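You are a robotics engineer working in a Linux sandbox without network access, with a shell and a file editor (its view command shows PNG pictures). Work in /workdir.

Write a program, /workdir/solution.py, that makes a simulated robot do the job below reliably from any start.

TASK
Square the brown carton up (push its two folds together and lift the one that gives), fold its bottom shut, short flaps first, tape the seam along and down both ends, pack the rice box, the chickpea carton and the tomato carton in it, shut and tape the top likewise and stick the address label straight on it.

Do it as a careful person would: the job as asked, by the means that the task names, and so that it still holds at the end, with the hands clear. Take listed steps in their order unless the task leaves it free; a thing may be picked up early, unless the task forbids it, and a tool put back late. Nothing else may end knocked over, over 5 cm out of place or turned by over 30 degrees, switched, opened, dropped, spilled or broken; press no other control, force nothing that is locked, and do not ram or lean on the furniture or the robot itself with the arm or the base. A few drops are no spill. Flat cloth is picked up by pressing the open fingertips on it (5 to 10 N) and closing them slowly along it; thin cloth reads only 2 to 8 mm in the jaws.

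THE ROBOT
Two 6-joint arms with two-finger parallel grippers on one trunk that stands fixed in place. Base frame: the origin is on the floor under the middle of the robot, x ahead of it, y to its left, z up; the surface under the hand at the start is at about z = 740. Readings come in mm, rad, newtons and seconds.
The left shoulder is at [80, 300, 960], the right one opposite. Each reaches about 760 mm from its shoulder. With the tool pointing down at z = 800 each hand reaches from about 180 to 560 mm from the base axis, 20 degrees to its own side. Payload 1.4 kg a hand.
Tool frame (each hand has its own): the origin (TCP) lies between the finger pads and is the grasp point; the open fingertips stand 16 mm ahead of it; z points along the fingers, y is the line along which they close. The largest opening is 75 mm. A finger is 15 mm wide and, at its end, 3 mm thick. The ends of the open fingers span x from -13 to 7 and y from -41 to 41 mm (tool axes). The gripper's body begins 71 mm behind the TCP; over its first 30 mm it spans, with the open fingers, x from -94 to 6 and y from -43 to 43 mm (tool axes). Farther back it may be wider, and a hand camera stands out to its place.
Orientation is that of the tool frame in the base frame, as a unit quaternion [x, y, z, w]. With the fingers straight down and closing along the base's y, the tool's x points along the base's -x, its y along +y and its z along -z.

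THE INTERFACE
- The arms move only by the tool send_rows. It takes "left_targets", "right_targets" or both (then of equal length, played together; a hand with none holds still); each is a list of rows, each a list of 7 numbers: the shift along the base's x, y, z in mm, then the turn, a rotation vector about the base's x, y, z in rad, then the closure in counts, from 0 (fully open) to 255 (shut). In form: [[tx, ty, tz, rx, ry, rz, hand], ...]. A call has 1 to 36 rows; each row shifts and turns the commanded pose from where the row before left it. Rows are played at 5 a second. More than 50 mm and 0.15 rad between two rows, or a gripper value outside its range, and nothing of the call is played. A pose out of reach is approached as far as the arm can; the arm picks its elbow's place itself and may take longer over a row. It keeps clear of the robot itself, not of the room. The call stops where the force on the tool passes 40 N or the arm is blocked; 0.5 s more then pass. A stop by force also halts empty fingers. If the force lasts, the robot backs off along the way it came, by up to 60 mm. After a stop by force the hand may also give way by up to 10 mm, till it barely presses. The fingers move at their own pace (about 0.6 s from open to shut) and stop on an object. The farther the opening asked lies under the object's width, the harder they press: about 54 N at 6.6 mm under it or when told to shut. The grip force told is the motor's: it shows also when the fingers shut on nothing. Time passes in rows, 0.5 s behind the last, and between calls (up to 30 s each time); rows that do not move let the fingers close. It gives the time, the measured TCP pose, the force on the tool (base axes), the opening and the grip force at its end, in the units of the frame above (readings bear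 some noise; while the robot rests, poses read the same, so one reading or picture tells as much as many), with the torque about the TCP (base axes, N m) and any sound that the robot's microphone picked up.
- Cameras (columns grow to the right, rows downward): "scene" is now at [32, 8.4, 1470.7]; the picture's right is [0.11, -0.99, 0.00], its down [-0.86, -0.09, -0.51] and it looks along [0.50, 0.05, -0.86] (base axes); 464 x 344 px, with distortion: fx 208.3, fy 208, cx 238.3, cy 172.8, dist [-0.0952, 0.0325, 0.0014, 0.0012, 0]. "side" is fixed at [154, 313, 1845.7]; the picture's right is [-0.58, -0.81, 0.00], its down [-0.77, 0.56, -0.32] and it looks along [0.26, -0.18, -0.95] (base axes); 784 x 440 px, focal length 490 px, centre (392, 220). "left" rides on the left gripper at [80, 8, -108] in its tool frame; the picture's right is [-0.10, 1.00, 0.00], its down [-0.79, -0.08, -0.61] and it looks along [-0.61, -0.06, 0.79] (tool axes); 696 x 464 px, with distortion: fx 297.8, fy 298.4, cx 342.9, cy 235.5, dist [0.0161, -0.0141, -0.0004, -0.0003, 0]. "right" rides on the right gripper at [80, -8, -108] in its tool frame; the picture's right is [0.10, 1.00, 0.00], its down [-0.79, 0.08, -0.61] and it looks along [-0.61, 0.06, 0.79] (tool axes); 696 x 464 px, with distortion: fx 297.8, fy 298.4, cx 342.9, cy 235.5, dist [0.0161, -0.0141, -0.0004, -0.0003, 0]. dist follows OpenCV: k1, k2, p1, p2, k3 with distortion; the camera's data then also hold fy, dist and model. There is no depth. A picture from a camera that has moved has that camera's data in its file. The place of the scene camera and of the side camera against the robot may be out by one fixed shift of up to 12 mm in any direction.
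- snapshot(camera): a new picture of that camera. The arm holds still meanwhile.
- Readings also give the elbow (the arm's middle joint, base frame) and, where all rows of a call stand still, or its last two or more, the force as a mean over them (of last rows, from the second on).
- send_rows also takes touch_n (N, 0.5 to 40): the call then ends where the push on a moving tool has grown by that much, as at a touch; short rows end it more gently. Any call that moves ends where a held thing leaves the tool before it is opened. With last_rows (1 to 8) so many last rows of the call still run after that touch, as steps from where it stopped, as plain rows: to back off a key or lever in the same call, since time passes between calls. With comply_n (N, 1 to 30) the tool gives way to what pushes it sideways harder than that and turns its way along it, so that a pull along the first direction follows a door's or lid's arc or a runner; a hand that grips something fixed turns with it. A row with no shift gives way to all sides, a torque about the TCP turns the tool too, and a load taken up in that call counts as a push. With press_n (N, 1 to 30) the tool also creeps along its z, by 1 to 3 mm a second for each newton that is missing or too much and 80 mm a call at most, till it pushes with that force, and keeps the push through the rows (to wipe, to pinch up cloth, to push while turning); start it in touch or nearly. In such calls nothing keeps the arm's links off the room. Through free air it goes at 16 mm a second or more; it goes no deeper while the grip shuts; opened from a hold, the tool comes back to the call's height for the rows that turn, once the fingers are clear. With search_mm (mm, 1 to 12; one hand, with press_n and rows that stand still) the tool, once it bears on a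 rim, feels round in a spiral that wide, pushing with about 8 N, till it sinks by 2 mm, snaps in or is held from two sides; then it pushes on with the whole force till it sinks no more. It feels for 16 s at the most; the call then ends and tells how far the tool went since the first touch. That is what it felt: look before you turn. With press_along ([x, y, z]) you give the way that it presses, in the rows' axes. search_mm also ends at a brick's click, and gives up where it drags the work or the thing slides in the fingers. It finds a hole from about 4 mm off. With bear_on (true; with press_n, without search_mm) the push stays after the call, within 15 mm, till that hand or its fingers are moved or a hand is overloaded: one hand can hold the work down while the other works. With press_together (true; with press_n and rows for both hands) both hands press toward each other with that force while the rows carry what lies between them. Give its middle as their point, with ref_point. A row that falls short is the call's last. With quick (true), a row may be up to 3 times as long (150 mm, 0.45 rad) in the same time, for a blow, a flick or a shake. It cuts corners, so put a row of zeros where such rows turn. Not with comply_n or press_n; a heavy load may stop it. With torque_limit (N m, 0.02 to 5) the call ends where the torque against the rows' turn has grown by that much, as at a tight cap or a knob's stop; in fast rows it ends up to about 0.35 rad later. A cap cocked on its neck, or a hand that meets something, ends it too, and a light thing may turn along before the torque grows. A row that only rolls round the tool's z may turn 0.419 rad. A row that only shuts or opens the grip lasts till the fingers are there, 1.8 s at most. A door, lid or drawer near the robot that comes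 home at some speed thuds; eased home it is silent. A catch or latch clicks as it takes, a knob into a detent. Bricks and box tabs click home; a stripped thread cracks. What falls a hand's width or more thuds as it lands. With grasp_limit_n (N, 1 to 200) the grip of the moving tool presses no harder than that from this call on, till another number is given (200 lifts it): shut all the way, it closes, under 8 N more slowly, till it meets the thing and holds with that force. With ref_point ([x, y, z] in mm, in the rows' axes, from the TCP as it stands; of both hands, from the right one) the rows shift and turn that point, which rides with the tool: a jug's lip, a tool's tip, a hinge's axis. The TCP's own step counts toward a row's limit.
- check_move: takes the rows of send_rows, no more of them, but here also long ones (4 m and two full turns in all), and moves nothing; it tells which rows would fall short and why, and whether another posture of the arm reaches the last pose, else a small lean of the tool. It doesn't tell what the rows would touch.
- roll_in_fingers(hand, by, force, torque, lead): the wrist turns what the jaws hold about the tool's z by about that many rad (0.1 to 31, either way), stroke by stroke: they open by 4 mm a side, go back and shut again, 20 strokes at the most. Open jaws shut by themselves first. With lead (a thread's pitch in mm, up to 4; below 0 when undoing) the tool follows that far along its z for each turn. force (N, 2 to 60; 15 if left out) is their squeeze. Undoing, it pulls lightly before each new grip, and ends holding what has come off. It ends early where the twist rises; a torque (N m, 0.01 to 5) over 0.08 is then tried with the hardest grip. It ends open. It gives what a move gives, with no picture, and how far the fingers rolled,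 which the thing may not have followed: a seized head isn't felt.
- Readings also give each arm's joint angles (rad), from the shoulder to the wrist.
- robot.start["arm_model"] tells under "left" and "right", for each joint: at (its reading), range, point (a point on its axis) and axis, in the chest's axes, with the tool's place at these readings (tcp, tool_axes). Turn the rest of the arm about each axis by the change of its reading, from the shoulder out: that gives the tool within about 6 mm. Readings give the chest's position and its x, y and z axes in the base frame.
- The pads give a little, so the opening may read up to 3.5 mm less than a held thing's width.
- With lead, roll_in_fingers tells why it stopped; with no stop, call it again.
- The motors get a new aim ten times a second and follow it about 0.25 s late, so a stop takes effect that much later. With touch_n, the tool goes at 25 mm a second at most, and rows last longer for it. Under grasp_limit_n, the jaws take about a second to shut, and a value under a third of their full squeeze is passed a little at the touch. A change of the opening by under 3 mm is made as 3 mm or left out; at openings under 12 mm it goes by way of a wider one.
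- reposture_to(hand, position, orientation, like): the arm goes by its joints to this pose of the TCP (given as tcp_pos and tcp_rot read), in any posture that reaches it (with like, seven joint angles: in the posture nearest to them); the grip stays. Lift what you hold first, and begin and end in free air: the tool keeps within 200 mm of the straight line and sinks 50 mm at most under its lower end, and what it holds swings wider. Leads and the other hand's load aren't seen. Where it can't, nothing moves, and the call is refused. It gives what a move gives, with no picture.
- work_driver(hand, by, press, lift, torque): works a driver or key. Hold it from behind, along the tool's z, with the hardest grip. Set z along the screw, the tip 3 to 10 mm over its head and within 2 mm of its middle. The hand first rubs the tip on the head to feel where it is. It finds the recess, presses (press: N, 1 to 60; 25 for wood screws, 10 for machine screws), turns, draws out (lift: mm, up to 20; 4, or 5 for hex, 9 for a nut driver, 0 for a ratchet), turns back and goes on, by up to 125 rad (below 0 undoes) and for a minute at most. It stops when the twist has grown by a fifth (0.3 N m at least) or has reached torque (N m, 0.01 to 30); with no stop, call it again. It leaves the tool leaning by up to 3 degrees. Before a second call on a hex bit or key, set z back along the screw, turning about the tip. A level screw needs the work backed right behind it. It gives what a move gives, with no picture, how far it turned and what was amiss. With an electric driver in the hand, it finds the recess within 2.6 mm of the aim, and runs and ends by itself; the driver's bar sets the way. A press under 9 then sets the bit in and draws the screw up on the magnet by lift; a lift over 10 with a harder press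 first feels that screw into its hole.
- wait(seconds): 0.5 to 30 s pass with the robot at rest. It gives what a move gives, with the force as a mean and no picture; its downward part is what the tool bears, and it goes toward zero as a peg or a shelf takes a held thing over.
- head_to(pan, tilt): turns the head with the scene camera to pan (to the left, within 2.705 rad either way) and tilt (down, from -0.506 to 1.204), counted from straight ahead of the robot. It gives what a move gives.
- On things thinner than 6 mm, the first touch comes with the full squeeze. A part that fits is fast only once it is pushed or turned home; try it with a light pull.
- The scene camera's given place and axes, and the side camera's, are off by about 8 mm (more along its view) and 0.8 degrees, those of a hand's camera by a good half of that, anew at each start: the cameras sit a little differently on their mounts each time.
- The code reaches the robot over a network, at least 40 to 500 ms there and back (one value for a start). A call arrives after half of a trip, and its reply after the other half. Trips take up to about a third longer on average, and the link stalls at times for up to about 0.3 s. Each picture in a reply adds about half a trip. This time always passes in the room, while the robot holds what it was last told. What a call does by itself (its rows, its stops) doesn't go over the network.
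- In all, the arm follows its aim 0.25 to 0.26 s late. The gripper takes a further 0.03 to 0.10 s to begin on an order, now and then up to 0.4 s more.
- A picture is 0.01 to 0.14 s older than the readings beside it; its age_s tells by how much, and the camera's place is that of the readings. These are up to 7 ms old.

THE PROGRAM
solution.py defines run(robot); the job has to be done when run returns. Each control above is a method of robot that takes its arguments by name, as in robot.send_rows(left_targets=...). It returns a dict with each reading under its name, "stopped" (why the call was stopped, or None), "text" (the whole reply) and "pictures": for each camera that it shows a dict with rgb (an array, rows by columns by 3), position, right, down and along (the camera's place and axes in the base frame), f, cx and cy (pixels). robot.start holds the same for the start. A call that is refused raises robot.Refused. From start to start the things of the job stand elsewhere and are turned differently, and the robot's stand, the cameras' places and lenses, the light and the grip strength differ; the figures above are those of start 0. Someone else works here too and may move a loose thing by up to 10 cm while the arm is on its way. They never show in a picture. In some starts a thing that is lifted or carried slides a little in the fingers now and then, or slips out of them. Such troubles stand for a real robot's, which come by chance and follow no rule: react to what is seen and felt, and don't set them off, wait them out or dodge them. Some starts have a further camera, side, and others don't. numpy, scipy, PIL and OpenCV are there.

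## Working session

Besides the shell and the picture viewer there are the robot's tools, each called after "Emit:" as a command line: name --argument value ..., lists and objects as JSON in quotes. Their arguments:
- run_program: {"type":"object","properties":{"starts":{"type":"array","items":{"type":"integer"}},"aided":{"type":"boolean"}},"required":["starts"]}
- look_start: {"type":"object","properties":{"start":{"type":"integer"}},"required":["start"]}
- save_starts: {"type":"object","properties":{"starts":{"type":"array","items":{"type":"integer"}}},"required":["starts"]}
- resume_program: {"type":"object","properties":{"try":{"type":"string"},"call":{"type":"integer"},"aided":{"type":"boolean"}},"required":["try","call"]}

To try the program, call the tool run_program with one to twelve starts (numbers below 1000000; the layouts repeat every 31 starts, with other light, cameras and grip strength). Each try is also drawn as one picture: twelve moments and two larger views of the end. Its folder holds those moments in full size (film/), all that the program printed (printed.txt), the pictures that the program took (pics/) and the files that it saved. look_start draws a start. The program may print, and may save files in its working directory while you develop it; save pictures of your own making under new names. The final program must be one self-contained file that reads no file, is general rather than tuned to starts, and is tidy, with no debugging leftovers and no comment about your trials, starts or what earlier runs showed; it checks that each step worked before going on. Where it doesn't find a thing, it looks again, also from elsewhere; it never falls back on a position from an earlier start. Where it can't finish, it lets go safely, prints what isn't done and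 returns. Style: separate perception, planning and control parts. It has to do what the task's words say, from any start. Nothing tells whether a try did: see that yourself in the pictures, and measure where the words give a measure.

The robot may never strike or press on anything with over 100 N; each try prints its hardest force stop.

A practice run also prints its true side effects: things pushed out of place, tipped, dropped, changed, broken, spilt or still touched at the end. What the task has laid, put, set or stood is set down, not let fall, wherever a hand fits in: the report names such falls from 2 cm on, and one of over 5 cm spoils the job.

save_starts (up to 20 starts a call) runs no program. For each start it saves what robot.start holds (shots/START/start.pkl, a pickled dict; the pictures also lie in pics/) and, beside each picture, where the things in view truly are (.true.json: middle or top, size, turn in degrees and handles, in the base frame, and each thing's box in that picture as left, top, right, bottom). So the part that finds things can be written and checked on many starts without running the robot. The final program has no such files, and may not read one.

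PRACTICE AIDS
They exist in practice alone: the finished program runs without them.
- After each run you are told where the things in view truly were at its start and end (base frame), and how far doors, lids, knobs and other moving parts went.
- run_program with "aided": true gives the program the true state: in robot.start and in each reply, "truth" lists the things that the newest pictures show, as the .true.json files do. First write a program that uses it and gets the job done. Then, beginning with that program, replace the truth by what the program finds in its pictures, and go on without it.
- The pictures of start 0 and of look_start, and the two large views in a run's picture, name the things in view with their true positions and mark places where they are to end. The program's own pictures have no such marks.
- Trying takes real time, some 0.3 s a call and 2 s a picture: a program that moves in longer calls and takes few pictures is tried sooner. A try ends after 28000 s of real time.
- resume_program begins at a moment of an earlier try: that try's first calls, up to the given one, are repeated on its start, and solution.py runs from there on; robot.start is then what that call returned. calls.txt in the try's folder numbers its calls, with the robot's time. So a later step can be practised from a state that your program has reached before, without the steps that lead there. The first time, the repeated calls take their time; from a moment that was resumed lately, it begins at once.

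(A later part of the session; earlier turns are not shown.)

```bash
cd /workdir && for d in runs/093_*; do echo -n "${d: -3} "; awk '/MARK.*step 4/,/MARK.*step 5/' $d/log.txt | grep -E -m1 -A2 "moved=" | sed -E 's/\([0-9 .-]+\) //g; s/(b|f|l|r)tf=-?[0-9]+ ?//g; s/ +/ /g; s/ moved=False tip 90//; s/ bbf=0.*lw=/ lw=/; s/(rw|bw|rbf)=[0-9]+//g; s/miss [0-9]+//; s/o5[0-9.]+//g; s/r\[[-0-9 ]+\]//g; s/^ ?[0-9]+ t ?[0-9.]+//; s/(l|r) \[[-0-9 ]+\]//g' | tr '\n' ' ' | tr -s ' ' | cut -c1-260; echo; done | grep -v '^$'; for s in 313 315 318; do awk '/MARK.*step 3/,/MARK.*step 4/' runs/093_start$s/log.txt | grep -E "C=|spans|plan" | sed -E 's/\([0-9 .-]+\) //g; s/(b|f|l|r)(t|b)f=-?[0-9]+ ?//g; s/ +/ /g' | tr '\n' '|'; echo; done
```

```text
310  [380.5 -0.5] 95.4 skew 4 ERR [3.8 1.6] 2.6 lw=86 | e[-0.7 5.5 -1.4] F[-1 4 3] | e[4.3 -5.6 -1.4] F[2 -5 2] | e[3.2 -7.8 2.8] F[-1 0 2] | e[3.6 7.9 4.8] F[0 1 2] 
312  [442.6 -0.1] 89.6 skew 0 ERR [2.6 0.9] 0.1 lw=89 | e[1.3 8.3 -3.1] F[1 6 2] | e[2.4 -6.1 -2.3] F[0 -4 2] | e[1.7 -6.6 2.6] F[-1 -2 2] | e[3.8 9. 5.2] F[0 2 1] 
313  [439.1 -1.5] 87.0 skew -2 ERR [1.7 1.7] -1.0 lw=91 | e[7.2 8.9 -3.7] F[3 8 2] | e[0.5 -7. -1.2] F[0 -9 5] | e[0. 0. 0.] F[2 6 5] | e[0. 0. 0.] F[-3 -8 12] stopped in row 8 (right hand): FORCE 43 N 
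314  [428.1 -1.1] 90.9 skew 1 ERR [ 5.9 -0.8] 0.8 lw=88 | e[2.4 7.1 -1.4] F[1 6 2] | e[2.9 -7.8 -2. ] F[0 -5 0] | e[4.9 -7.2 4.7] F[0 -2 3] | e[4.2 6.7 4.1] F[0 1 0] 
315  [442. 3.9] 86.3 skew -4 ERR [3.3 4.4] -0.6 lw=92 | e[2.1 3.8 -1.5] F[1 2 0] | e[2. -5.3 -0.3] F[-1 -2 0] | e[1. -30.5 25.7] F[-5 11 34] | e[19.3 29.4 25.6] F[-1 -4 21] 
316  [445.3 -0.8] 88.9 skew 0 ERR [ 5.1 -1.3] -0.2 lw=90 | e[1.5 6.2 -1.7] F[0 5 3] | e[2.8 -6. -2. ] F[0 -5 1] | e[1.9 -8.5 4.2] F[-1 -2 1] | e[3.8 9.5 3.7] F[-1 0 1] 
318  [433.1 -1.7] 95.5 skew 6 ERR [ 1.3 -1.5] 2.5 lw=85 | e[-0.8 1.1 0.4] F[0 1 0] | e[0.4 -1.2 -0.7] F[0 -1 0] | e[3.4 -28.8 20.3] F[-8 5 25] | e[13.8 9.1 9.7] F[3 -2 3] 
319  [447.3 3.1] 88.5 skew -2 ERR [-0.2 3.7] 0.4 lw=89 | e[6.1 11. -3.6] F[1 8 3] | e[3.2 -9.1 -2.4] F[0 -8 5] | e[3.1 -13.8 6.1] F[-2 -3 5] | e[4. 7. 5.] F[-2 0 0] 
328  [381.1 26. ] 91.9 skew -3 ERR [4.5 1.1] -1.1 lw=91 | e[2.3 5.2 -2.5] F[0 6 3] | e[2.2 -4.1 -2.4] F[1 -5 3] | e[4.8 -8.2 3.2] F[-1 -1 3] | e[4.1 10.4 3.7] F[0 2 2] 
331 
332  [431.2 -2.1] 90.9 skew 0 ERR [ 3.5 -3.8] 0.1 lw=89 | e[0. 5. -1.1] F[0 5 2] | e[2.7 -7.2 -2. ] F[0 -4 2] | e[1.8 -9.5 5.7] F[-1 -2 1] | e[3.8 8.3 5.8] F[0 1 3] 
333  [424.3 1.9] 89.1 skew -1 ERR [3.8 2.3] -0.3 lw=90 | e[1.8 4. -0.7] F[0 4 3] | e[2. -5.4 -2. ] F[0 -4 3] | e[2.4 -9.5 4.4] F[-1 -2 2] | e[4.9 8.5 2.8] F[0 1 1] 
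 plan Standing 0.48| spans [241 240 239 240 240 240 240 240]| C=0 tip 90 [438.2 -2.1] 87.5 skew -2 ERR [0.6 1.7] -0.6 miss 1 bw=88 lw=91 rw=91|
 plan Standing 0.64| spans [243 242 241 241 242 243 243 243]| C=0 tip 90 [441.4 5.7] 87.0 skew -6 ERR [2.8 6.3] 0.1 miss 2 bw=87 lw=92 rw=92|
 plan Standing 0.7| spans [248 247 247 246 245 245 246 246]| C=0 tip 90 [433.1 -3. ] 95.8 skew 6 ERR [ 1.3 -2.9] 2.9 miss 4 bw=94 lw=85 rw=85|
```

```bash
cd /workdir; ls; wc -l src/*.py; cat mk.sh clean.sh bo.sh ov.sh
```

```text
__pycache__
bo.sh
clean.sh
crop.py
dev.py
dry.py
dryall.sh
e.py
e1.py
e_full.py
e_gun.py
e_label.py
e_r.py
e_x.py
e_y.py
ed.py
ev.py
exp_head.py
kin.py
lg.sh
lib.py
mk.sh
ov.sh
p1.py
p2.py
p3.py
p4.py
p5.py
pics
plib.py
ptest.py
rl.sh
runs
shots
show.py
show.sh
solution.py
src
src_old
src_v10
src_v11
src_v2
src_v3
src_v4
src_v5
src_v6
src_v7
src_v8
src_v9
start0
t1.py
t10.py
t11.py
t12.py
t13.py
t14.py
t15.py
t16.py
t17.py
t18.py
t19.py
t2.py
t20.py
t21.py
t22.py
t23.py
t24.py
t25.py
t26.py
t27.py
t28.py
t29.py
t3.py
t30.py
t31.py
t32.py
t33.py
t34.py
t35.py
t36.py
t37.py
t38.py
t39.py
t4.py
t40.py
t41.py
t42.py
t43.py
t44.py
t45.py
t46.py
t47.py
t48.py
t49.py
t5.py
t6.py
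t60.py
t61.py
t62.py
t63.py
t64.py
t65.py
t66.py
t67.py
t68.py
t69.py
t7.py
t70.py
t8.py
t80.py
t81.py
t82.py
t83.py
t84.py
t85.py
t86.py
t87.py
t88.py
t89.py
t9.py
tools_mont.py
v
   133 src/00_base.py
   179 src/05_camera.py
   150 src/10_shapes.py
   171 src/12_things.py
   327 src/14_eyes.py
   686 src/15_plans.py
   169 src/20_control.py
   763 src/30_job.py
    16 src/40_run.py
  2594 total
#!/bin/bash
# dev build without extra pictures
cd /workdir; cat src/*.py | grep -v -E '(peek\(\)|H\.picture\("[a-z]+"\))  # DEV' > solution.py; cat dev.py e.py >> solution.py
#!/bin/bash
cd /workdir; cat src/*.py | grep -v '# DEV' > ${1:-solution.py}; python3 -m py_compile ${1:-solution.py}
#!/bin/bash
# batch overview: bo.sh 077
for d in /workdir/runs/$1*; do echo -n "$(basename $d | sed 's/.*start//'): "; grep -E "MARK|!!! [A-Z]|NO RIP|SLIP|taped|   label" $d/log.txt | sed -E 's/=== MARK ([0-9]+) step ([0-9]+).* t ([0-9]+)/#\2@\1/; s/!!! (Failure|Dropped)//; s/SLIP.*/SLIP/; s/ +/ /g' | tr '\n' ' ' | sed -E 's/(#[0-9]+@[0-9]+ )+(#[0-9]+@[0-9]+)/\2/g'; echo; done
#!/bin/bash
# overview of a run's log: ov.sh 056_start95 [from-step [to-step]]
d=$(ls -d /workdir/runs/$1* | head -1)
awk -v a=${2:-0} -v b=${3:-99} '/^=== MARK/{k=$5} k>=a&&k<=b' $d/log.txt | grep -v -E "picture|^ *[0-9]+ t *[0-9]|roller|^  File|^    [a-z~^]*[ ~^]*$" | sed -E 's/ +/ /g; s/=== MARK/\n#/; s/(bbf|fbf|lbf|rbf|btf|ftf|ltf|rtf)=-?[0-2]\b ?//g; s/bw=[0-9]+ ?//; s/ carton tip/C/; s/ tilt 0//; s/ plan / /' | tr '\n' '|' | sed 's/||#/\n#/g' | cut -c1-${4:-700}; echo
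```

```bash
cd /workdir; cat src/30_job.py
```

```text
# ---------------------------------------------------------------- control: the steps of the job

class Job:
    """Each step looks first at what is there, so that it can be tried again."""

    def __init__(self, robot):
        self.room = Room()
        self.hands = Hands(robot, self.room)
        self.eyes = Eyes(self.hands, self.room)
        self.holding = {}  # hand: the thing's name, the grasp and where the hand took the thing
        self.packing = {}  # the grasp and the pitch of each item that has been on its way into the carton
        self.gun_home = None  # where the head saw the gun at first, and where the hand took it
        self.workplace = self.turning = None

    def steps(self):
        return [("find the things", self.survey),
                ("make room", self.make_room),
                ("square the carton", self.square),
                ("stand it bottom up", self.stand),
                ("fold the short bottom flaps", self.fold_short),
                ("fold the long bottom flaps", self.fold_long),
                ("tape the bottom", self.tape),
                ("turn the carton over", self.turn_over),
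                ("spread the short top flaps", self.spread),
                *[("pack the " + name, lambda name=name: self.pack(name)) for name in ITEMS],
                ("shut the top", self.shut_top),
                ("tape the top", self.tape),
                ("stick the label on", self.label)]

    def persist(self, step, tries=3):
        """Tries a step again where it fails; a slip counts as half a try."""
        while True:
            try:
                return step()
            except (Failure, self.hands.robot.Refused) as failure:
                print('!!!', repr(failure))  # DEV
                tries -= 0.5 if isinstance(failure, Dropped) else 1
                if tries <= 0:
                    raise
                self.let_go()

    def let_go(self):
        """Puts back what the hands hold, takes them away, and looks for what fell from them and for the carton."""
        H = self.hands
        for hand in HANDS:
            p, R = H.pose(hand)
            if np.linalg.norm(p - REST[hand][0]) > 30:
                H.go(hand, (p - R[:, 2] * 20 + EZ * 35, R), speed=80)
                H.settle(hand)
        for hand in HANDS:
            if len(H.held[hand]):
                with contextlib.suppress(Dropped):
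                    self.put(hand, self.holding[hand][2])
        self.rest(*HANDS)
        while self.holding:
            name, _, self.room.poses[name] = self.holding.popitem()[1]
            self.eyes.on_table(name)
        if self.workplace:
            self.eyes.find_carton()

    def rest(self, *hands):
        for hand in hands:
            if np.linalg.norm(self.hands.pose(hand)[0] - REST[hand][0]) > 30:
                self.hands.settle(hand)
                self.hands.move(hand, REST[hand])

    def survey(self):
        for hand in HANDS:
            if hand not in self.eyes.mounts:
                self.eyes.check_hand(hand)
        self.rest(*HANDS)
        self.eyes.survey()

    # ---- things in one hand

    def reach_for(self, name, planner):
        """Brings the hand over a thing, looking twice on the way. Gives the plan and the tool's pose for the grasp."""
        H, hand = self.hands, HAND_FOR[name]
        H.set_opening(hand, 60 if name == GUN else 75)
        for within in (35, 50, 50):
            plan = planner().checked()
            H.move(hand, drawn_back(compose(self.room.poses[name], plan.grasp), 75))
            seen = self.eyes.close_up(hand, name, within)
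            if seen is not None:
                H.go(hand, drawn_back(compose(seen, plan.grasp), 48), speed=120, rest=1)
                H.settle(hand)
                seen = self.eyes.close_up(hand, name, within)
            if seen is not None:
                return plan, compose(seen, plan.grasp)
            self.rest(hand)
            self.eyes.find(name)
        raise Failure("the %s is not under the hand" % name)

    def pick(self, name, planner):
        """Takes a thing by the grasp of a plan, which is made anew if the thing is not where it was. Gives the plan."""
        H, room, hand = self.hands, self.room, HAND_FOR[name]
        plan, tool = self.reach_for(name, planner)
        H.go(hand, drawn_back(tool, 35), speed=80, rest=1)
        if name == GUN:
            tool = self.over_table(hand, tool)
        reached = H.go(hand, tool, speed=80, rest=1)
        width = H.grip(hand, 0, rest=4, grasp_limit_n=200 if name == GUN else 45) if reached else 0
        if name in ITEMS and abs(width + 1 - room.sizes[name][2]) < 5:
            room.lay_on_side(name)
        elif abs(width + 1 - 2 * room.parts(name)[0].half[1]) < 7:
            (p, R), seen = inverse(plan.grasp), room.poses.pop(name)
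            self.holding[hand] = name, plan.grasp, compose(tool, (p, R))
            if name == GUN and self.gun_home is None:
                self.gun_home = seen, self.holding[hand][2]
            H.load(hand, room.spheres(name, (p, R)), [(EZ * GUN_WEIGHT, p + R @ GUN_MASS_CENTRE) if name == GUN else (EZ * 2.5, p)])
            H.go(hand, raised(tool, 70), speed=120)
            return plan
        H.grip(hand, 75)
        H.go(hand, raised(tool, 75))
        raise Failure("the %s is not in the fingers as it should be" % name)

    def over_table(self, hand, tool):
        """Feels for the table on both sides of the gun's handle; gives the grasp with the fingertips just over it."""
        H = self.hands
        H.go(hand, drawn_back(tool, -30), touch_n=6)
        higher = H.pose(hand)[0][2] + 6 - tool[0][2]
        print('   table felt', round(higher, 1))  # DEV
        return drawn_back(tool, higher) if higher < 28 else tool

    def set_down(self, hand, tool, opening):
        """Lowers what the hand holds till it rests, and opens."""
        H = self.hands
        H.go(hand, raised(tool, 12), speed=120, rest=1)
        H.settle(hand)
        H.go(hand, raised(tool, -22), touch_n=4)
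        print('   rests', H.pose(hand)[0][2] - tool[0][2])  # DEV
        H.load(hand)
        H.set_opening(hand, opening)
        H.go(hand, H.pose(hand), rest=3)
        del self.holding[hand]

    def put(self, hand, place):
        H, (name, grasp, _) = self.hands, self.holding[hand]
        tool = compose(place, grasp)
        H.move(hand, raised(tool, 65))
        self.set_down(hand, tool, 60 if name == GUN else 75)
        self.room.poses[name] = place
        H.go(hand, raised(tool, 75), speed=150)
        H.settle(hand)

    def relocate(self, name, planner):
        self.put(HAND_FOR[name], self.pick(name, planner).place)
        self.rest(HAND_FOR[name])
        self.eyes.find(name)

    def clear_away(self, name, keep_clear):
        room = self.room
        if clearance(keep_clear, [part.moved(room.poses[name]) for part in room.parts(name)]) < 12:
            self.relocate(name, lambda: Parking(room, name, working_grasps(room, name), keep_clear, for_now=True))

    def make_room(self):
        room = self.room
        self.workplace = fittest((Workplace(room, *place) for place in Workplace.PLACES), 0.5).checked()
        print('   workplace', np.append(self.workplace.flat.centre[:2], self.workplace.flat.psi))  # DEV
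        keep_clear = self.workplace.keep_clear
        self.clear_away(CHICKPEA, keep_clear)
        self.clear_away(RICE, keep_clear)
        for_gun = Parking(room, GUN, [TAPING_GRASP], keep_clear)
        if for_gun.fit <= 0:
            for_gun = Parking(room.imagined(room.carton, TOMATO), GUN, [TAPING_GRASP], keep_clear, for_now=True).checked()
        with_gun = np.vstack([keep_clear, room.spheres(GUN, for_gun.place) + vec(0, 0, 0, 20)])
        if Parking(room, TOMATO, [], with_gun, for_now=True).fit <= 0:
            self.clear_away(GUN, keep_clear)
        self.clear_away(TOMATO, with_gun)
        self.clear_away(GUN, keep_clear)

    def draw_near(self, name, wanted):
        """Slides a thing that lies out of a grasp's reach towards the arm."""
        H, hand = self.hands, HAND_FOR[name]
        plan = Fetching(self.room, name, wanted).checked()
        H.set_opening(hand, 0)
        H.move(hand, raised(plan.path[0], 50))
        level = self.touch_down(hand, plan.path[0])
        H.go(hand, pressed(raised(plan.path[0], level), plan.PUSH), speed=40, rest=1)
        H.go(hand, *[raised(pose, level) + ([(plan.pull, TIP)],) for pose in plan.path], speed=50, rest=1)
        p, R = H.pose(hand)
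        H.go(hand, (p + EZ * 10, plan.path[-1][1]), (p + EZ * 70, plan.path[-1][1]), speed=120)
        self.rest(hand)
        self.eyes.find(name)

    def ready(self, name, wanted):
        """Looks for a thing and, if none of the wanted grasps can take it there, brings it where one can."""
        room = self.room
        self.eyes.find(name)
        for _ in range(4):
            if best_fitness(room, name, room.poses[name], wanted) > 0.15:
                return
            around = np.vstack([Workplace.ZONE, room.spheres(name, room.poses[name]) + vec(0, 0, 0, 45)])
            in_way = [other for other in HAND_FOR if other != name and other in room.poses and best_fitness(
                room.imagined(room.carton, other), name, room.poses[name], wanted) > 0.15]
            if Parking(room, name, wanted, Workplace.ZONE, for_now=True).fit > 0:
                self.relocate(name, lambda: Parking(room, name, wanted, Workplace.ZONE, for_now=True))
            elif in_way and Parking(room, in_way[0], [], around, for_now=True).fit > 0:
                self.clear_away(in_way[0], around)
            else:
                self.draw_near(name, wanted)
        raise Failure("the %s cannot be taken" % name)

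    def return_gun(self):
        room = self.room
        if self.gun_home is None:
            return
        seen, home = self.gun_home
        for shift in range(0, 200, 20):
            place = room.carton.but(xy=room.carton.centre + EY * shift, psi=90 if shift else room.carton.psi)
            if clearance(room.spheres(GUN, seen), place.parts()) > 35:
                break
        self.bring(place)
        self.rest(*HANDS)
        self.ready(GUN, [g for g in grasps_of(room, GUN) if grasp_fitness(room, GUN, home, g) > 0.1] or grasps_of(room, GUN))
        self.relocate(GUN, lambda: Moving(room, GUN, home))
        if np.linalg.norm(room.poses[GUN][0] - seen[0]) > 30:
            raise Failure("the tape gun is not back in its place")

    # ---- the carton

    def confirm(self, *states):
        """Finds the carton, with the arms out of the way if need be; it has to be in the first of these states."""
        if self.eyes.find_carton(*states) != 0:
            self.rest(*HANDS)
            found = self.eyes.find_carton(*states)
            if found != 0:
                raise Failure("the carton is not to be seen" if found is None else "the carton has not followed")

    def approach(self, planner):
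        """Takes the hands to where a plan for the carton begins; plans anew if the carton is not where it was."""
        H = self.hands
        for tried in range(3):
            plan = planner().checked()
            for hand, path in plan.paths.items():
                H.set_opening(hand, plan.opening)
                H.move(hand, path[0])
            if tried == 2 or not self.eyes.carton_moved():
                return plan
            self.rest(*HANDS)
            self.confirm()

    def touch_down(self, hand, pose):
        """Brings a fingertip down on what lies at that pose; gives how much higher its readings are there."""
        H = self.hands
        H.go(hand, raised(pose, 20), speed=120, rest=1)
        H.settle(hand)
        H.go(hand, raised(pose, -22), touch_n=4)
        return H.pose(hand)[0][2] - pose[0][2]

    def drag(self, goal):
        H = self.hands
        paths = self.approach(lambda: Dragging(self.room, goal)).paths
        level = {h: self.touch_down(h, paths[h][1]) for h in HANDS}
        print('   level', level)  # DEV
        H.play({h: [pressed(raised(pose, level[h]), 6) for pose in paths[h][1:-1]] for h in HANDS}, speed=60, rest=1)
        H.play({h: paths[h][-1:] for h in HANDS}, speed=120)
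        H.settle(*HANDS)
        self.confirm(between(self.room.carton, goal, 0.8))

    def square(self):
        H, room = self.hands, self.room
        if not room.carton.flat:
            return
        self.confirm()
        for _ in range(3):
            if room.carton.distance(self.workplace.flat) > 25:
                self.drag(self.workplace.flat)
        plan = self.approach(lambda: Squaring(room))
        left = plan.carton.left
        H.set_opening("right", 4)
        level = self.touch_down("left", plan.outside("left"))
        H.bear("left", raised(plan.outside("left"), level), 3)
        level = self.touch_down("right", plan.outside("right"))
        H.go("right", raised(plan.outside("right"), level + 2.5))
        H.shift("right", left * (2 * plan.OUTSIDE + 30), touch_n=4)
        drift = {h: H.tip(h) - plan.fold(h, 0) - left * SIDE[h] * 3 for h in HANDS}
        print('   drift', drift, level, 'span', H.span())  # DEV

        def squeeze(*steps, **options):
            H.play({h: [plan.squeezing(h, drift[h], *step) for step in steps] for h in HANDS}, **options)
            print('   span %.1f of %.1f' % (H.span(), plan.span(steps[-1][0])))  # DEV
            if steps[-1][0] < 30 and H.span() < plan.span(steps[-1][0]) - 18:
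                raise Failure("a fingertip slipped over its fold")

        for steps in (((0, 0), (0, 5)), ((2, 8), (6, 11)), ((12, 15), (18, 19))):
            squeeze(*steps, speed=15, rest=1)
        squeeze((20, 6), (30, 5), (45, 5), speed=70)
        squeeze((60, 4), (75, 4), (90, 4), speed=70)
        H.go("right", plan.bending(drift["right"], 90, 7), plan.bending(drift["right"], 104, 8), speed=30)
        p, R = H.pose("left")
        H.go("left", (p + EZ * 8, R), (p + left * 40 + EZ * 60, R), speed=120)
        opened = room.carton = plan.carton.but(flat=False, xy=plan.carton.centre + left * (drift["left"] @ left))
        self.rest("left")
        H.go("right", *[plan.bending(drift["right"], *step) for step in ((112, 7), (120, 6), (plan.BEYOND, 4))],
             speed=60, rest=2)
        H.go("right", *[plan.bending(drift["right"], *step) for step in ((120, 4), (110, 4), (100, 3), (97, 0, 15))], speed=60)
        H.shift("right", EZ * 30 - left * 60, speed=100)
        H.settle("right")
        self.confirm(opened, plan.carton)

    def transfer(self, planner, goal):
        """Clamps the carton between the hands and takes it to the goal."""
        H, room = self.hands, self.room
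        if planner(room, goal).fit < 0.1:
            free = planner(room.imagined(room.carton, GUN, *ITEMS), goal).checked()
            for name in [name for name in (*ITEMS, GUN) if name in room.poses]:
                self.clear_away(name, np.vstack([Workplace.ZONE, free.spheres()]))
        plan = self.approach(lambda: planner(room, goal))
< truncated lines 312-438 >
...nfirm(plan.carton.with_long_flap(plan.away, Carton.FOLDED))
        if self.room.carton.distance(plan.carton) > 45:
            self.room.carton = self.room.carton.with_long_flap(plan.away, Carton.BENT)
            raise Failure("the carton has slid from under the fingertips")

    def spread(self):
        H, room = self.hands, self.room
        if room.carton.short == 0:
            self.bring_for(Filling, Filling.PLACES, 0.6)
        paths = self.approach(lambda: Spreading(room)).paths
        H.play(paths, speed=90, rest=1)
        H.play({h: [raised(paths[h][-2], 20), raised(paths[h][-3], 70)] for h in HANDS}, speed=120)
        H.settle(*HANDS)
        before, room.carton = room.carton, room.carton.but(short=Carton.SPREAD)
        self.rest(*HANDS)
        self.confirm(room.carton, before)

    def shut_top(self):
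        if self.room.carton.long[0] == 0:
            self.fold_over_items()
        self.fold_long()

    def fold_over_items(self):
        """The items leave room to crease the left short flap only; the right one is held till a long flap covers it."""
        H, room = self.hands, self.room
        paths = self.approach(lambda: Creasing(room, np.linspace(-76, 85, 10), 28)).paths
        c = room.carton
        hold, deep = short_flap_path("right", c, [97], 28)[0], short_flap_path("left", c, (100, 118, 135, 152) + Creasing.HOME)
        plan = Folding(room.imagined(c.but(short=Carton.CREASED)), -1, 0, -25, hold).checked()
        H.play(paths, speed=90)
        H.go("right", hold, speed=50)
        H.bear("right", hold, 15)
        self.arrived("right", hold, "short")
        H.go("left", *deep, speed=70, rest=2)
        self.eyes.peek()  # DEV
        H.go("left", *deep[::-1], raised(short_flap_path("left", c, [60])[0], 70), speed=120)
        H.settle("left")
        room.carton = plan.carton
        H.move("left", plan.paths["left"][0])
        H.go("left", plan.paths["left"][1], speed=70)
        H.play({"left": plan.arc[:4], "right": plan.against(H.goal["right"], 15)[:4]}, speed=70)
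        self.eyes.peek()  # DEV
        H.go("right", hold, (hold[0] - hold[1][:, 2] * 140, hold[1]), speed=140)
        H.settle("right")
        H.go("left", *plan.arc[4:], speed=70)
        self.crease(plan)

    # ---- packing

    def pack(self, name):
        H, room, hand = self.hands, self.room, HAND_FOR[name]
        if name in self.packing and not self.eyes.on_table(name) and self.packed(name):
            return
        self.ready(name, working_grasps(room, name))
        self.confirm()
        if max(option[0] for option in Packing.options(room, name)) < 0.2:
            self.bring_for(Filling, Filling.PLACES, 0.6)
        self.packing[name] = self.pick(name, lambda: Packing(room, name)).choice
        way = Packing.way(room, name, *self.packing[name])
        H.move(hand, way[0])
        if self.eyes.carton_moved():
            raise Failure("the carton is no longer where it was")
        H.go(hand, *way[1:-1], speed=110)
        self.set_down(hand, way[-1], H.opening(hand) + 8)
        H.go(hand, *way[-2:0:-1], speed=120)
        H.settle(hand)
        if not self.packed(name):
            raise Failure("the %s is not in the carton" % name)

    def packed(self, name):
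        """Looks into the carton for an item."""
        hand, c = HAND_FOR[name], self.room.carton
        self.hands.move(hand, Packing.way(self.room, name, *self.packing[name])[1])
        share = self.eyes.share(hand, COLOUR_OF[name], c.inside().corners())
        print('   share', name, round(share, 3))  # DEV
        self.rest(hand)
        self.confirm()
        if share < 0.02 or self.room.carton.distance(c) > 40:
            return False
        self.room.poses.pop(name, None)
        return True

    # ---- tape and label

    def tape(self):
        H, room = self.hands, self.room
        self.bring_for(Taping, Taping.PLACES, 0.5)
        self.ready(GUN, [TAPING_GRASP])
        self.confirm()
        self.pick(GUN, lambda: Taking(room, GUN, TAPING_GRASP))
        strip = Strip(H, self.eyes, Taping(room).checked())
        strip.run()
        self.put("right", self.holding["right"][2])
        self.rest("right")
        self.eyes.find(GUN)
        self.confirm(room.carton, room.carton.untaped())
        if self.eyes.taped_share() < 0.9:
            raise Failure("the tape does not cover the seam")

    def take_label(self, plan):
        H = self.hands
        H.set_opening("left", 26)
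        H.move("left", plan.taking(self.room.poses[FEEDER], 45, 85))
        label = self.eyes.label_close_up(self.room.poses[FEEDER])
        if label is None:
            raise Failure("the label is not before the hand")
        H.go("left", plan.taking(label, 40, 50), speed=80, rest=1)
        H.settle("left")
        label = self.eyes.label_close_up(label) or label
        H.go("left", plan.taking(label, 30), speed=80, rest=1)
        H.settle("left")
        for back in (0, 5, 10):
            H.go("left", plan.taking(label, back), speed=50, rest=1)
            if H.grip("left", 0, grasp_limit_n=30) < 2:
                break
            H.grip("left", 26)
        else:
            H.go("left", plan.taking(label, 40), speed=80)
            raise Failure("the feeder is between the fingers")
        H.picture("left")  # DEV
        if not (H.go("left", plan.taking(label, back, 25), speed=30) and H.go("left", plan.taking(label, back, 90), speed=60)):
            raise Dropped("the label has left the fingers")
        if self.eyes.share("left", "white", FEEDER_PARTS[1].moved(label).corners()) > 0.5:
            H.grip("left", 26)
            raise Failure("the label has not come off")

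    def label(self):
        H, room = self.hands, self.room
        self.confirm()
        if self.eyes.find_label() is not None:
            return
        self.eyes.find(FEEDER)
        plan = Labelling(room).checked()
        self.take_label(plan)
        H.move("left", plan.laying(100))
        H.go("left", plan.laying(70, -13), speed=60, rest=1)
        H.settle("left")
        H.picture("scene")  # DEV
        H.go("left", *[plan.laying(z, -13 * min(z / 48, 1) ** 2) for z in (60, 45, 30, 15, 6)], speed=40)
        H.picture("scene")  # DEV
        H.set_opening("right", 0)
        H.move("right", raised(plan.pressing(-35, 0), 40))
        level = self.touch_down("right", plan.pressing(-35, 0))
        H.go("right", pressed(raised(plan.pressing(-35, 0), level), 5), speed=40)
        H.grip("left", 14)
        H.go("left", plan.laying(8, 30), speed=20)
        H.go("left", plan.laying(40, 80), speed=80)
        self.rest("left")
        H.picture("scene")  # DEV
        for spot in ((-42, 22), (-42, -22), (0, -22), (0, 22), (42, 22), (42, -22)):
            H.shift("right", EZ * 22, speed=100)
            H.go("right", raised(plan.pressing(*spot), level + 12), speed=100)
            H.go("right", raised(plan.pressing(*spot), level - 12), touch_n=4)
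            H.goal["right"] = H.pose("right")
        H.shift("right", EZ * 50, speed=100)
        self.rest("right")
        self.confirm()
        if self.eyes.find_label() is None:
            raise Failure("the label is not on the carton")


class Strip:
    """Lays one strip of tape with the gun that the right hand holds."""

    def __init__(self, hands, eyes, plan):
        self.hands, self.eyes, self.plan = hands, eyes, plan
        self.begun = False

    def run(self):
        H = self.hands
        self.begin()
        try:
            self.first_half()
            self.second_half()
        except Failure:
            H.play({hand: [H.pose(hand)] for hand in HANDS}, speed=80)
            self.free_left()
            H.settle("right")
            H.go("right", self.plan.off(H.pose("right")), speed=120)
            raise
        self.cut()

    def free_left(self):
        """Lifts the left hand off the carton and takes it away."""
        H = self.hands
        if np.linalg.norm(H.pose("left")[0] - REST["left"][0]) > 30:
            H.go("left", H.goal["left"], raised(H.goal["left"], 45), speed=100)
            H.settle("left")
            H.move("left", REST["left"])

    def roll(self, *steps, **options):
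        """Low on a wall the tape may part on the end of the other strip, which does no harm."""
        self.hands.go("right", *[self.plan.at(*step) for step in steps], **options)
        roller(self, self.plan)  # DEV
        if self.begun and steps[-1][1] > -35 and "snap" in self.hands.heard():
            raise Failure("the tape has parted")

    def steady(self, step):
        """Brings the free roller to a place, against the pull of the tape."""
        self.roll(step, speed=40, rest=1)
        self.hands.settle("right")
        self.roll(step, speed=40, rest=1)

    def miss(self, along, height):
        return self.plan.roller(self.hands.pose("right")) - vec(along, 0, height)

    def correct(self, axis, along, height):
        """Corrects the roller's readings on one axis by the place where it is known to touch; gives by how much."""
        miss = self.miss(along, height)
        self.plan.offset[axis] += miss[axis]
        if abs(self.plan.offset[axis] - self.plan.USUAL_OFFSET[axis]) > 48 or np.linalg.norm(miss) > 42:
            raise Failure("the roller is not on the carton")
        return abs(miss[axis])

    def feel(self, axis, step):
        """Pushes the roller against the carton till it stays where it is expected."""
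        for _ in range(3):
            self.roll(step, speed=30, rest=1)
            if self.correct(axis, *step[:2]) < 8:
                return
        raise Failure("the carton gives way to the roller")

    def line_up(self):
        """Corrects the roller's readings by where it is seen."""
        plan = self.plan
        roller = plan.roller(self.hands.pose("right"))
        seen = self.eyes.find_roller(plan.carton, plan.carton.point(*roller + EZ * plan.carton.rim))
        if seen is not None:
            plan.offset[:2] += roller[:2] - seen

    def begin(self):
        """Finds the roller's height on the table, holds the long flaps down and sets the roller in line with the seam."""
        H, plan = self.hands, self.plan
        H.move("right", plan.beside(60))
        H.go("right", plan.beside(18), speed=80, rest=1)
        H.settle("right")
        H.go("right", plan.beside(-35), touch_n=4)
        plan.offset[2] += plan.roller(H.pose("right"))[2] - plan.roller(plan.beside(0))[2]
        roller(self, self.plan)  # DEV
        self.line_up()
        H.go("right", plan.beside(30), plan.at(-plan.WALL - 45, 10, plan.FIRST_NOSE), speed=100, rest=1)
        H.settle("right")
        H.set_opening("left", 75)
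        H.move("left", plan.on_seam(80, 56))
        H.go("left", plan.on_seam(48, 47), *[pressed(plan.on_seam(z, tilt), force) for z, tilt, force in
                                             ((25, 42, 4), (2, 40, 10))], speed=50)
        H.bear("left", plan.on_seam(0, 40), 16)
        self.roll((-plan.WALL - 22, 0, plan.FIRST_NOSE), speed=80, rest=1)
        self.line_up()

    def lay(self, start, end, speed):
        """Rolls on to the end. If the tape is not heard to run, the roller is set on anew at the start, and harder."""
        back = unit(vec(*start[3])) * (-10, 10)
        for harder in (1.0, 1.3):
            if harder > 1:
                print('   NO RIP')  # DEV
                self.roll(*[(*np.add(step[:2], back), step[2]) for step in (end, start)], start[:3], speed=40)
                self.roll((*start[:3], np.multiply(start[3], harder)), speed=30, rest=1)
            push = np.multiply(end[3], harder)
            self.roll((*end[:3], push), speed=speed, rest=1)
            sounds, short = self.hands.heard(), self.miss(*end[:2])[2]
            if end[1] < start[1] and short > 3:
                self.roll((end[0], end[1] - min(short, 20), end[2], push), speed=speed, rest=1)
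                sounds += self.hands.heard()
            if "rip" in (sounds if self.begun else sounds.rpartition("snap")[2]):
                self.begun = True
                return
        raise Failure("the tape does not run")

    def first_half(self):
        H, plan, r = self.hands, self.plan, ROLLER_RADIUS
        wall, tail, nose, corner = -plan.WALL, -plan.TAIL, plan.FIRST_NOSE, -Carton.END + 16
        self.roll((wall - 22, 0, nose), (wall - 22, tail, nose), speed=80, rest=1)
        self.roll((wall + 6, tail, nose), speed=30)
        self.feel(0, (wall, tail, nose, plan.RIGHT_WALL))
        self.lay((wall, tail, nose, plan.RIGHT_WALL), (wall, -12, nose, plan.RIGHT_WALL), 22)
        self.roll((wall, -6, nose, (4, 0)), (wall, -2, nose, (1, 0)), speed=30)
        for height in (r + 12, r + 24):
            self.roll((wall - 2, height, nose), (corner + 5, height - 2, nose), speed=40, rest=1)
            if self.miss(corner, height)[0] > -9:
                break
        self.roll((corner + 5, r - 4, nose), speed=30, rest=1)
        self.feel(2, (corner, r, nose, plan.TOP))
        self.line_up()
        self.lay((corner, r, nose, plan.TOP), self.stop(0), 40)
        self.eyes.peek()  # DEV
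        H.go("left", plan.on_seam(5, 40), plan.on_seam(60, 50), speed=100)
        H.settle("left")
        H.room.carton = plan.carton.taped()
        H.move("left", REST["left"])

    def stop(self, k):
        along, nose = self.plan.stops[k]
        return along, ROLLER_RADIUS, nose, self.plan.TOP

    def second_half(self):
        H, plan, r = self.hands, self.plan, ROLLER_RADIUS
        end, wall, level = Carton.END, plan.WALL, plan.level
        self.roll(self.stop(1), speed=60)
        for k in range(1, len(plan.stops)):
            if k > 1:
                self.lay(self.stop(k - 1), self.stop(k), 50)
            self.feel(2, self.stop(k))
            self.line_up()
        H.set_opening("left", 0)
        H.move("left", raised(plan.hold, 35))
        H.go("left", plan.hold, pressed(plan.hold, 18), speed=50, rest=1)
        self.roll((end - 6, r, level, plan.TOP), speed=30)
        self.roll((end - 4, r, level, (0, 1)), (wall + 10, r + 2, level - 3), speed=40)
        top, bottom = (wall, -19, level - 7, plan.LEFT_WALL), (wall, -plan.TAIL, level - 13, plan.LEFT_WALL)
        self.steady((wall + 12, *top[1:3]))
        H.play({"left": [plan.bracing(plan.hold)], "right": [plan.at(wall - 3, *top[1:3])]}, speed=30)
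        self.feel(0, top)
        self.eyes.peek()  # DEV
        self.lay(top, bottom, 22)
        self.eyes.peek()  # DEV
        H.play({"left": [pressed(plan.hold, 18)], "right": [plan.at(wall + 10, *bottom[1:3])]}, speed=40)
        self.free_left()

    def cut(self):
        """Drawn away from the wall, the tape parts at the blade."""
        wall, tail = self.plan.WALL, self.plan.TAIL
        self.hands.go("right", *[self.plan.at(*step) for step in (
            (wall + 20, -tail, 50), (wall + 60, 20 - tail, 35), (wall + 60, 70, 20))], speed=120)
        print('   cut:', self.hands.heard())  # DEV
        self.hands.settle("right")
```

```bash
cd /workdir; sed -n 305,442p src/30_job.py; cat src/40_run.py
```

```text
        """Clamps the carton between the hands and takes it to the goal."""
        H, room = self.hands, self.room
        if planner(room, goal).fit < 0.1:
            free = planner(room.imagined(room.carton, GUN, *ITEMS), goal).checked()
            for name in [name for name in (*ITEMS, GUN) if name in room.poses]:
                self.clear_away(name, np.vstack([Workplace.ZONE, free.spheres()]))
        plan = self.approach(lambda: planner(room, goal))
        (start, end), before = plan.ends, room.carton
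        H.play(plan.paths, speed=60)
        tumbling = goal.tip != before.tip
        way = [start, raised(start, 5)] + plan.way + [raised(end, k) for k in (4, 0, -2, -4)]
        if H.carry(way, plan.at, plan.force, plan.SLACK):
            H.play({h: [plan.at(h, raised(end, -4), 6), plan.at(h, end, plan.OUTSIDE + 12)] for h in HANDS}, speed=40)
            H.settle(*HANDS)
            self.confirm(goal, *goal.other_ways_up() * tumbling)
            return
        line, middle = unit(H.tip("left") - H.tip("right")) * vec(1, 1, 0), (H.tip("left") + H.tip("right")) / 2
        H.play({h: [(H.pose(h)[0] + line * SIDE[h] * 75, H.pose(h)[1])] for h in HANDS}, speed=120, rest=3)
        H.settle(*HANDS)
        states = [c.but(xy=middle, psi=heading(line)) for c in [before] + before.other_ways_up() * tumbling]
        self.eyes.find_carton(*states)
        self.rest(*HANDS)
        self.eyes.find_carton(*states)
        raise Dropped("the carton has left the hands")

    def bring(self, goal):
        for _ in range(3):
            if self.room.carton.distance(goal) > 22:
                self.transfer(carrying, goal)

    def bring_for(self, planner, places, enough):
        """Leaves the carton where it is if a plan fits there, or else brings it to the first place where one does."""
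        room = self.room
        cartons = [room.carton] + [room.carton.but(xy=xy, psi=psi) for xy, psi in places if xy[0] > room.edge + 65]
        self.bring(fittest((planner(room.imagined(carton)) for carton in cartons), enough).carton)
        self.rest(*HANDS)

    def tumble(self, planner, start, goal):
        """Gives the carton a quarter turn, from where it is if that is about the start and the hands can do it there."""
        room = self.room
        if room.carton.distance(start) > 70 or planner(room.imagined(room.carton, GUN, *ITEMS), goal).fit < 0.15:
            self.bring(start)
        self.transfer(planner, goal)

    def stand(self):
        room, place = self.room, self.workplace
        if room.carton.tip == 0:
            self.tumble(Standing, place.side, place.standing)

    def turn_over(self):
        room = self.room
        if room.carton.tip == 90:
            self.turning = fittest((Turning(room, xy) for xy in Turning.PLACES), 0.55).checked()
            self.tumble(Carrying, self.turning.first, self.turning.side)
        if room.carton.tip != 270:
            self.tumble(Carrying, self.turning.side.but(tip=room.carton.tip), self.turning.upright)

    # ---- flaps

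    def arrived(self, hand, pose, what):
        if self.hands.pose(hand)[0][2] > pose[0][2] + 20:
            raise Failure("a %s flap did not go down" % what)

    def fold_short(self):
        H, room, angles = self.hands, self.room, np.linspace(-22, 152, 11)
        for _ in range(3):
            if abs(room.carton.skew) > 7 or Creasing(room, angles).fit < 0.1:
                self.transfer(carrying, self.workplace.standing)
        plan = self.approach(lambda: Creasing(room, angles))
        paths, room.carton = plan.paths, plan.carton
        H.play({h: paths[h][:4] for h in HANDS}, speed=14)
        self.eyes.peek()  # DEV
        H.play({h: paths[h][4:] for h in HANDS}, speed=70)
        for hand in HANDS:
            self.arrived(hand, paths[hand][-1], "short")
            H.go(hand, *short_flap_path(hand, room.carton, Creasing.HOME), speed=60, rest=1)
            self.eyes.peek()  # DEV
            H.go(hand, paths[hand][-1], speed=80)
        H.play({h: paths[h][-2:3:-2] + [raised(paths[h][2], 50)] for h in HANDS}, speed=120)
        H.settle(*HANDS)
        self.confirm(room.carton.but(short=Carton.CREASED))

    def fold_long(self):
        room = self.room
        if max(room.carton.long) == 0:
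            self.bring_for(Closing, Taping.PLACES, 0.6)
        for away in (-1, 1):
            if room.carton.long[away > 0] == 0:
                self.bring_for(lambda imagined: Bending(imagined, away), Taping.PLACES, 0.25)
                self.bend(away)
            if room.carton.long[away > 0] < Carton.FOLDED:
                self.fold(HeldFolding if away > 0 and room.carton.tip == 90 else lambda r: Folding(r, away))

    def fold(self, planner):
        H = self.hands
        self.bring_for(planner, Taping.PLACES, 0.25)
        plan = self.approach(lambda: planner(self.room))
        if "right" in plan.paths:
            down = plan.paths["right"]
            H.go("right", down[1], pressed(down[2], 4), speed=60)
            H.bear("right", down[3], 10)
        H.go("left", plan.paths["left"][1], *plan.arc, speed=70)
        self.crease(plan)

    def bend(self, away):
        H, plan = self.hands, self.approach(lambda: Bending(self.room, away))
        H.go("left", plan.at(0), speed=60, rest=1)
        width = H.grip("left", 0, rest=4, grasp_limit_n=200)
        self.eyes.peek()  # DEV
        if width > 8:
            H.grip("left", plan.opening)
            H.go("left", plan.at(0, 55), speed=80)
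            raise Failure("a long flap is not between the fingers")
        H.go("left", *[plan.at(angle) for angle in plan.ANGLES], speed=50, rest=2)
        self.eyes.peek()  # DEV
        H.go("left", plan.at(58), plan.at(Carton.BENT), speed=60)
        H.grip("left", 36)
        H.go("left", plan.at(Carton.BENT, 55), speed=80)
        H.settle("left")
        self.rest("left")
        self.confirm(plan.carton.with_long_flap(away, Carton.BENT), plan.carton)

    def crease(self, plan):
        """Presses a long flap home and lets it go."""
        H, pose = self.hands, plan.arc[-1][:2]
        H.bear("left", pose, 10)
        self.eyes.peek()  # DEV
        self.arrived("left", pose, "long")
        if H.pose("left")[0][2] < pose[0][2] - 22:
            raise Failure("a long flap is not under the fingertips")
        H.play({hand: [H.goal[hand], raised(H.goal[hand], 80)] for hand in plan.paths}, speed=120)
        H.settle(*plan.paths)
        self.rest(*HANDS)
        self.confirm(plan.carton.with_long_flap(plan.away, Carton.FOLDED))
        if self.room.carton.distance(plan.carton) > 45:
            self.room.carton = self.room.carton.with_long_flap(plan.away, Carton.BENT)
            raise Failure("the carton has slid from under the fingertips")



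def run(robot):
    job = Job(robot)
    steps = job.steps()
    for k, (_, step) in enumerate(steps):
        try:
            job.persist(step)
        except Exception as failure:
            print("Not done: %s (%s)." % ("; ".join(name for name, _ in steps[k:]), failure))
            break
    for what, step in (("clear the hands", job.let_go), ("put the tape gun back", job.return_gun)):
        try:
            job.persist(step)
        except Exception as failure:
            print("Not done: %s (%s)." % (what, failure))
```

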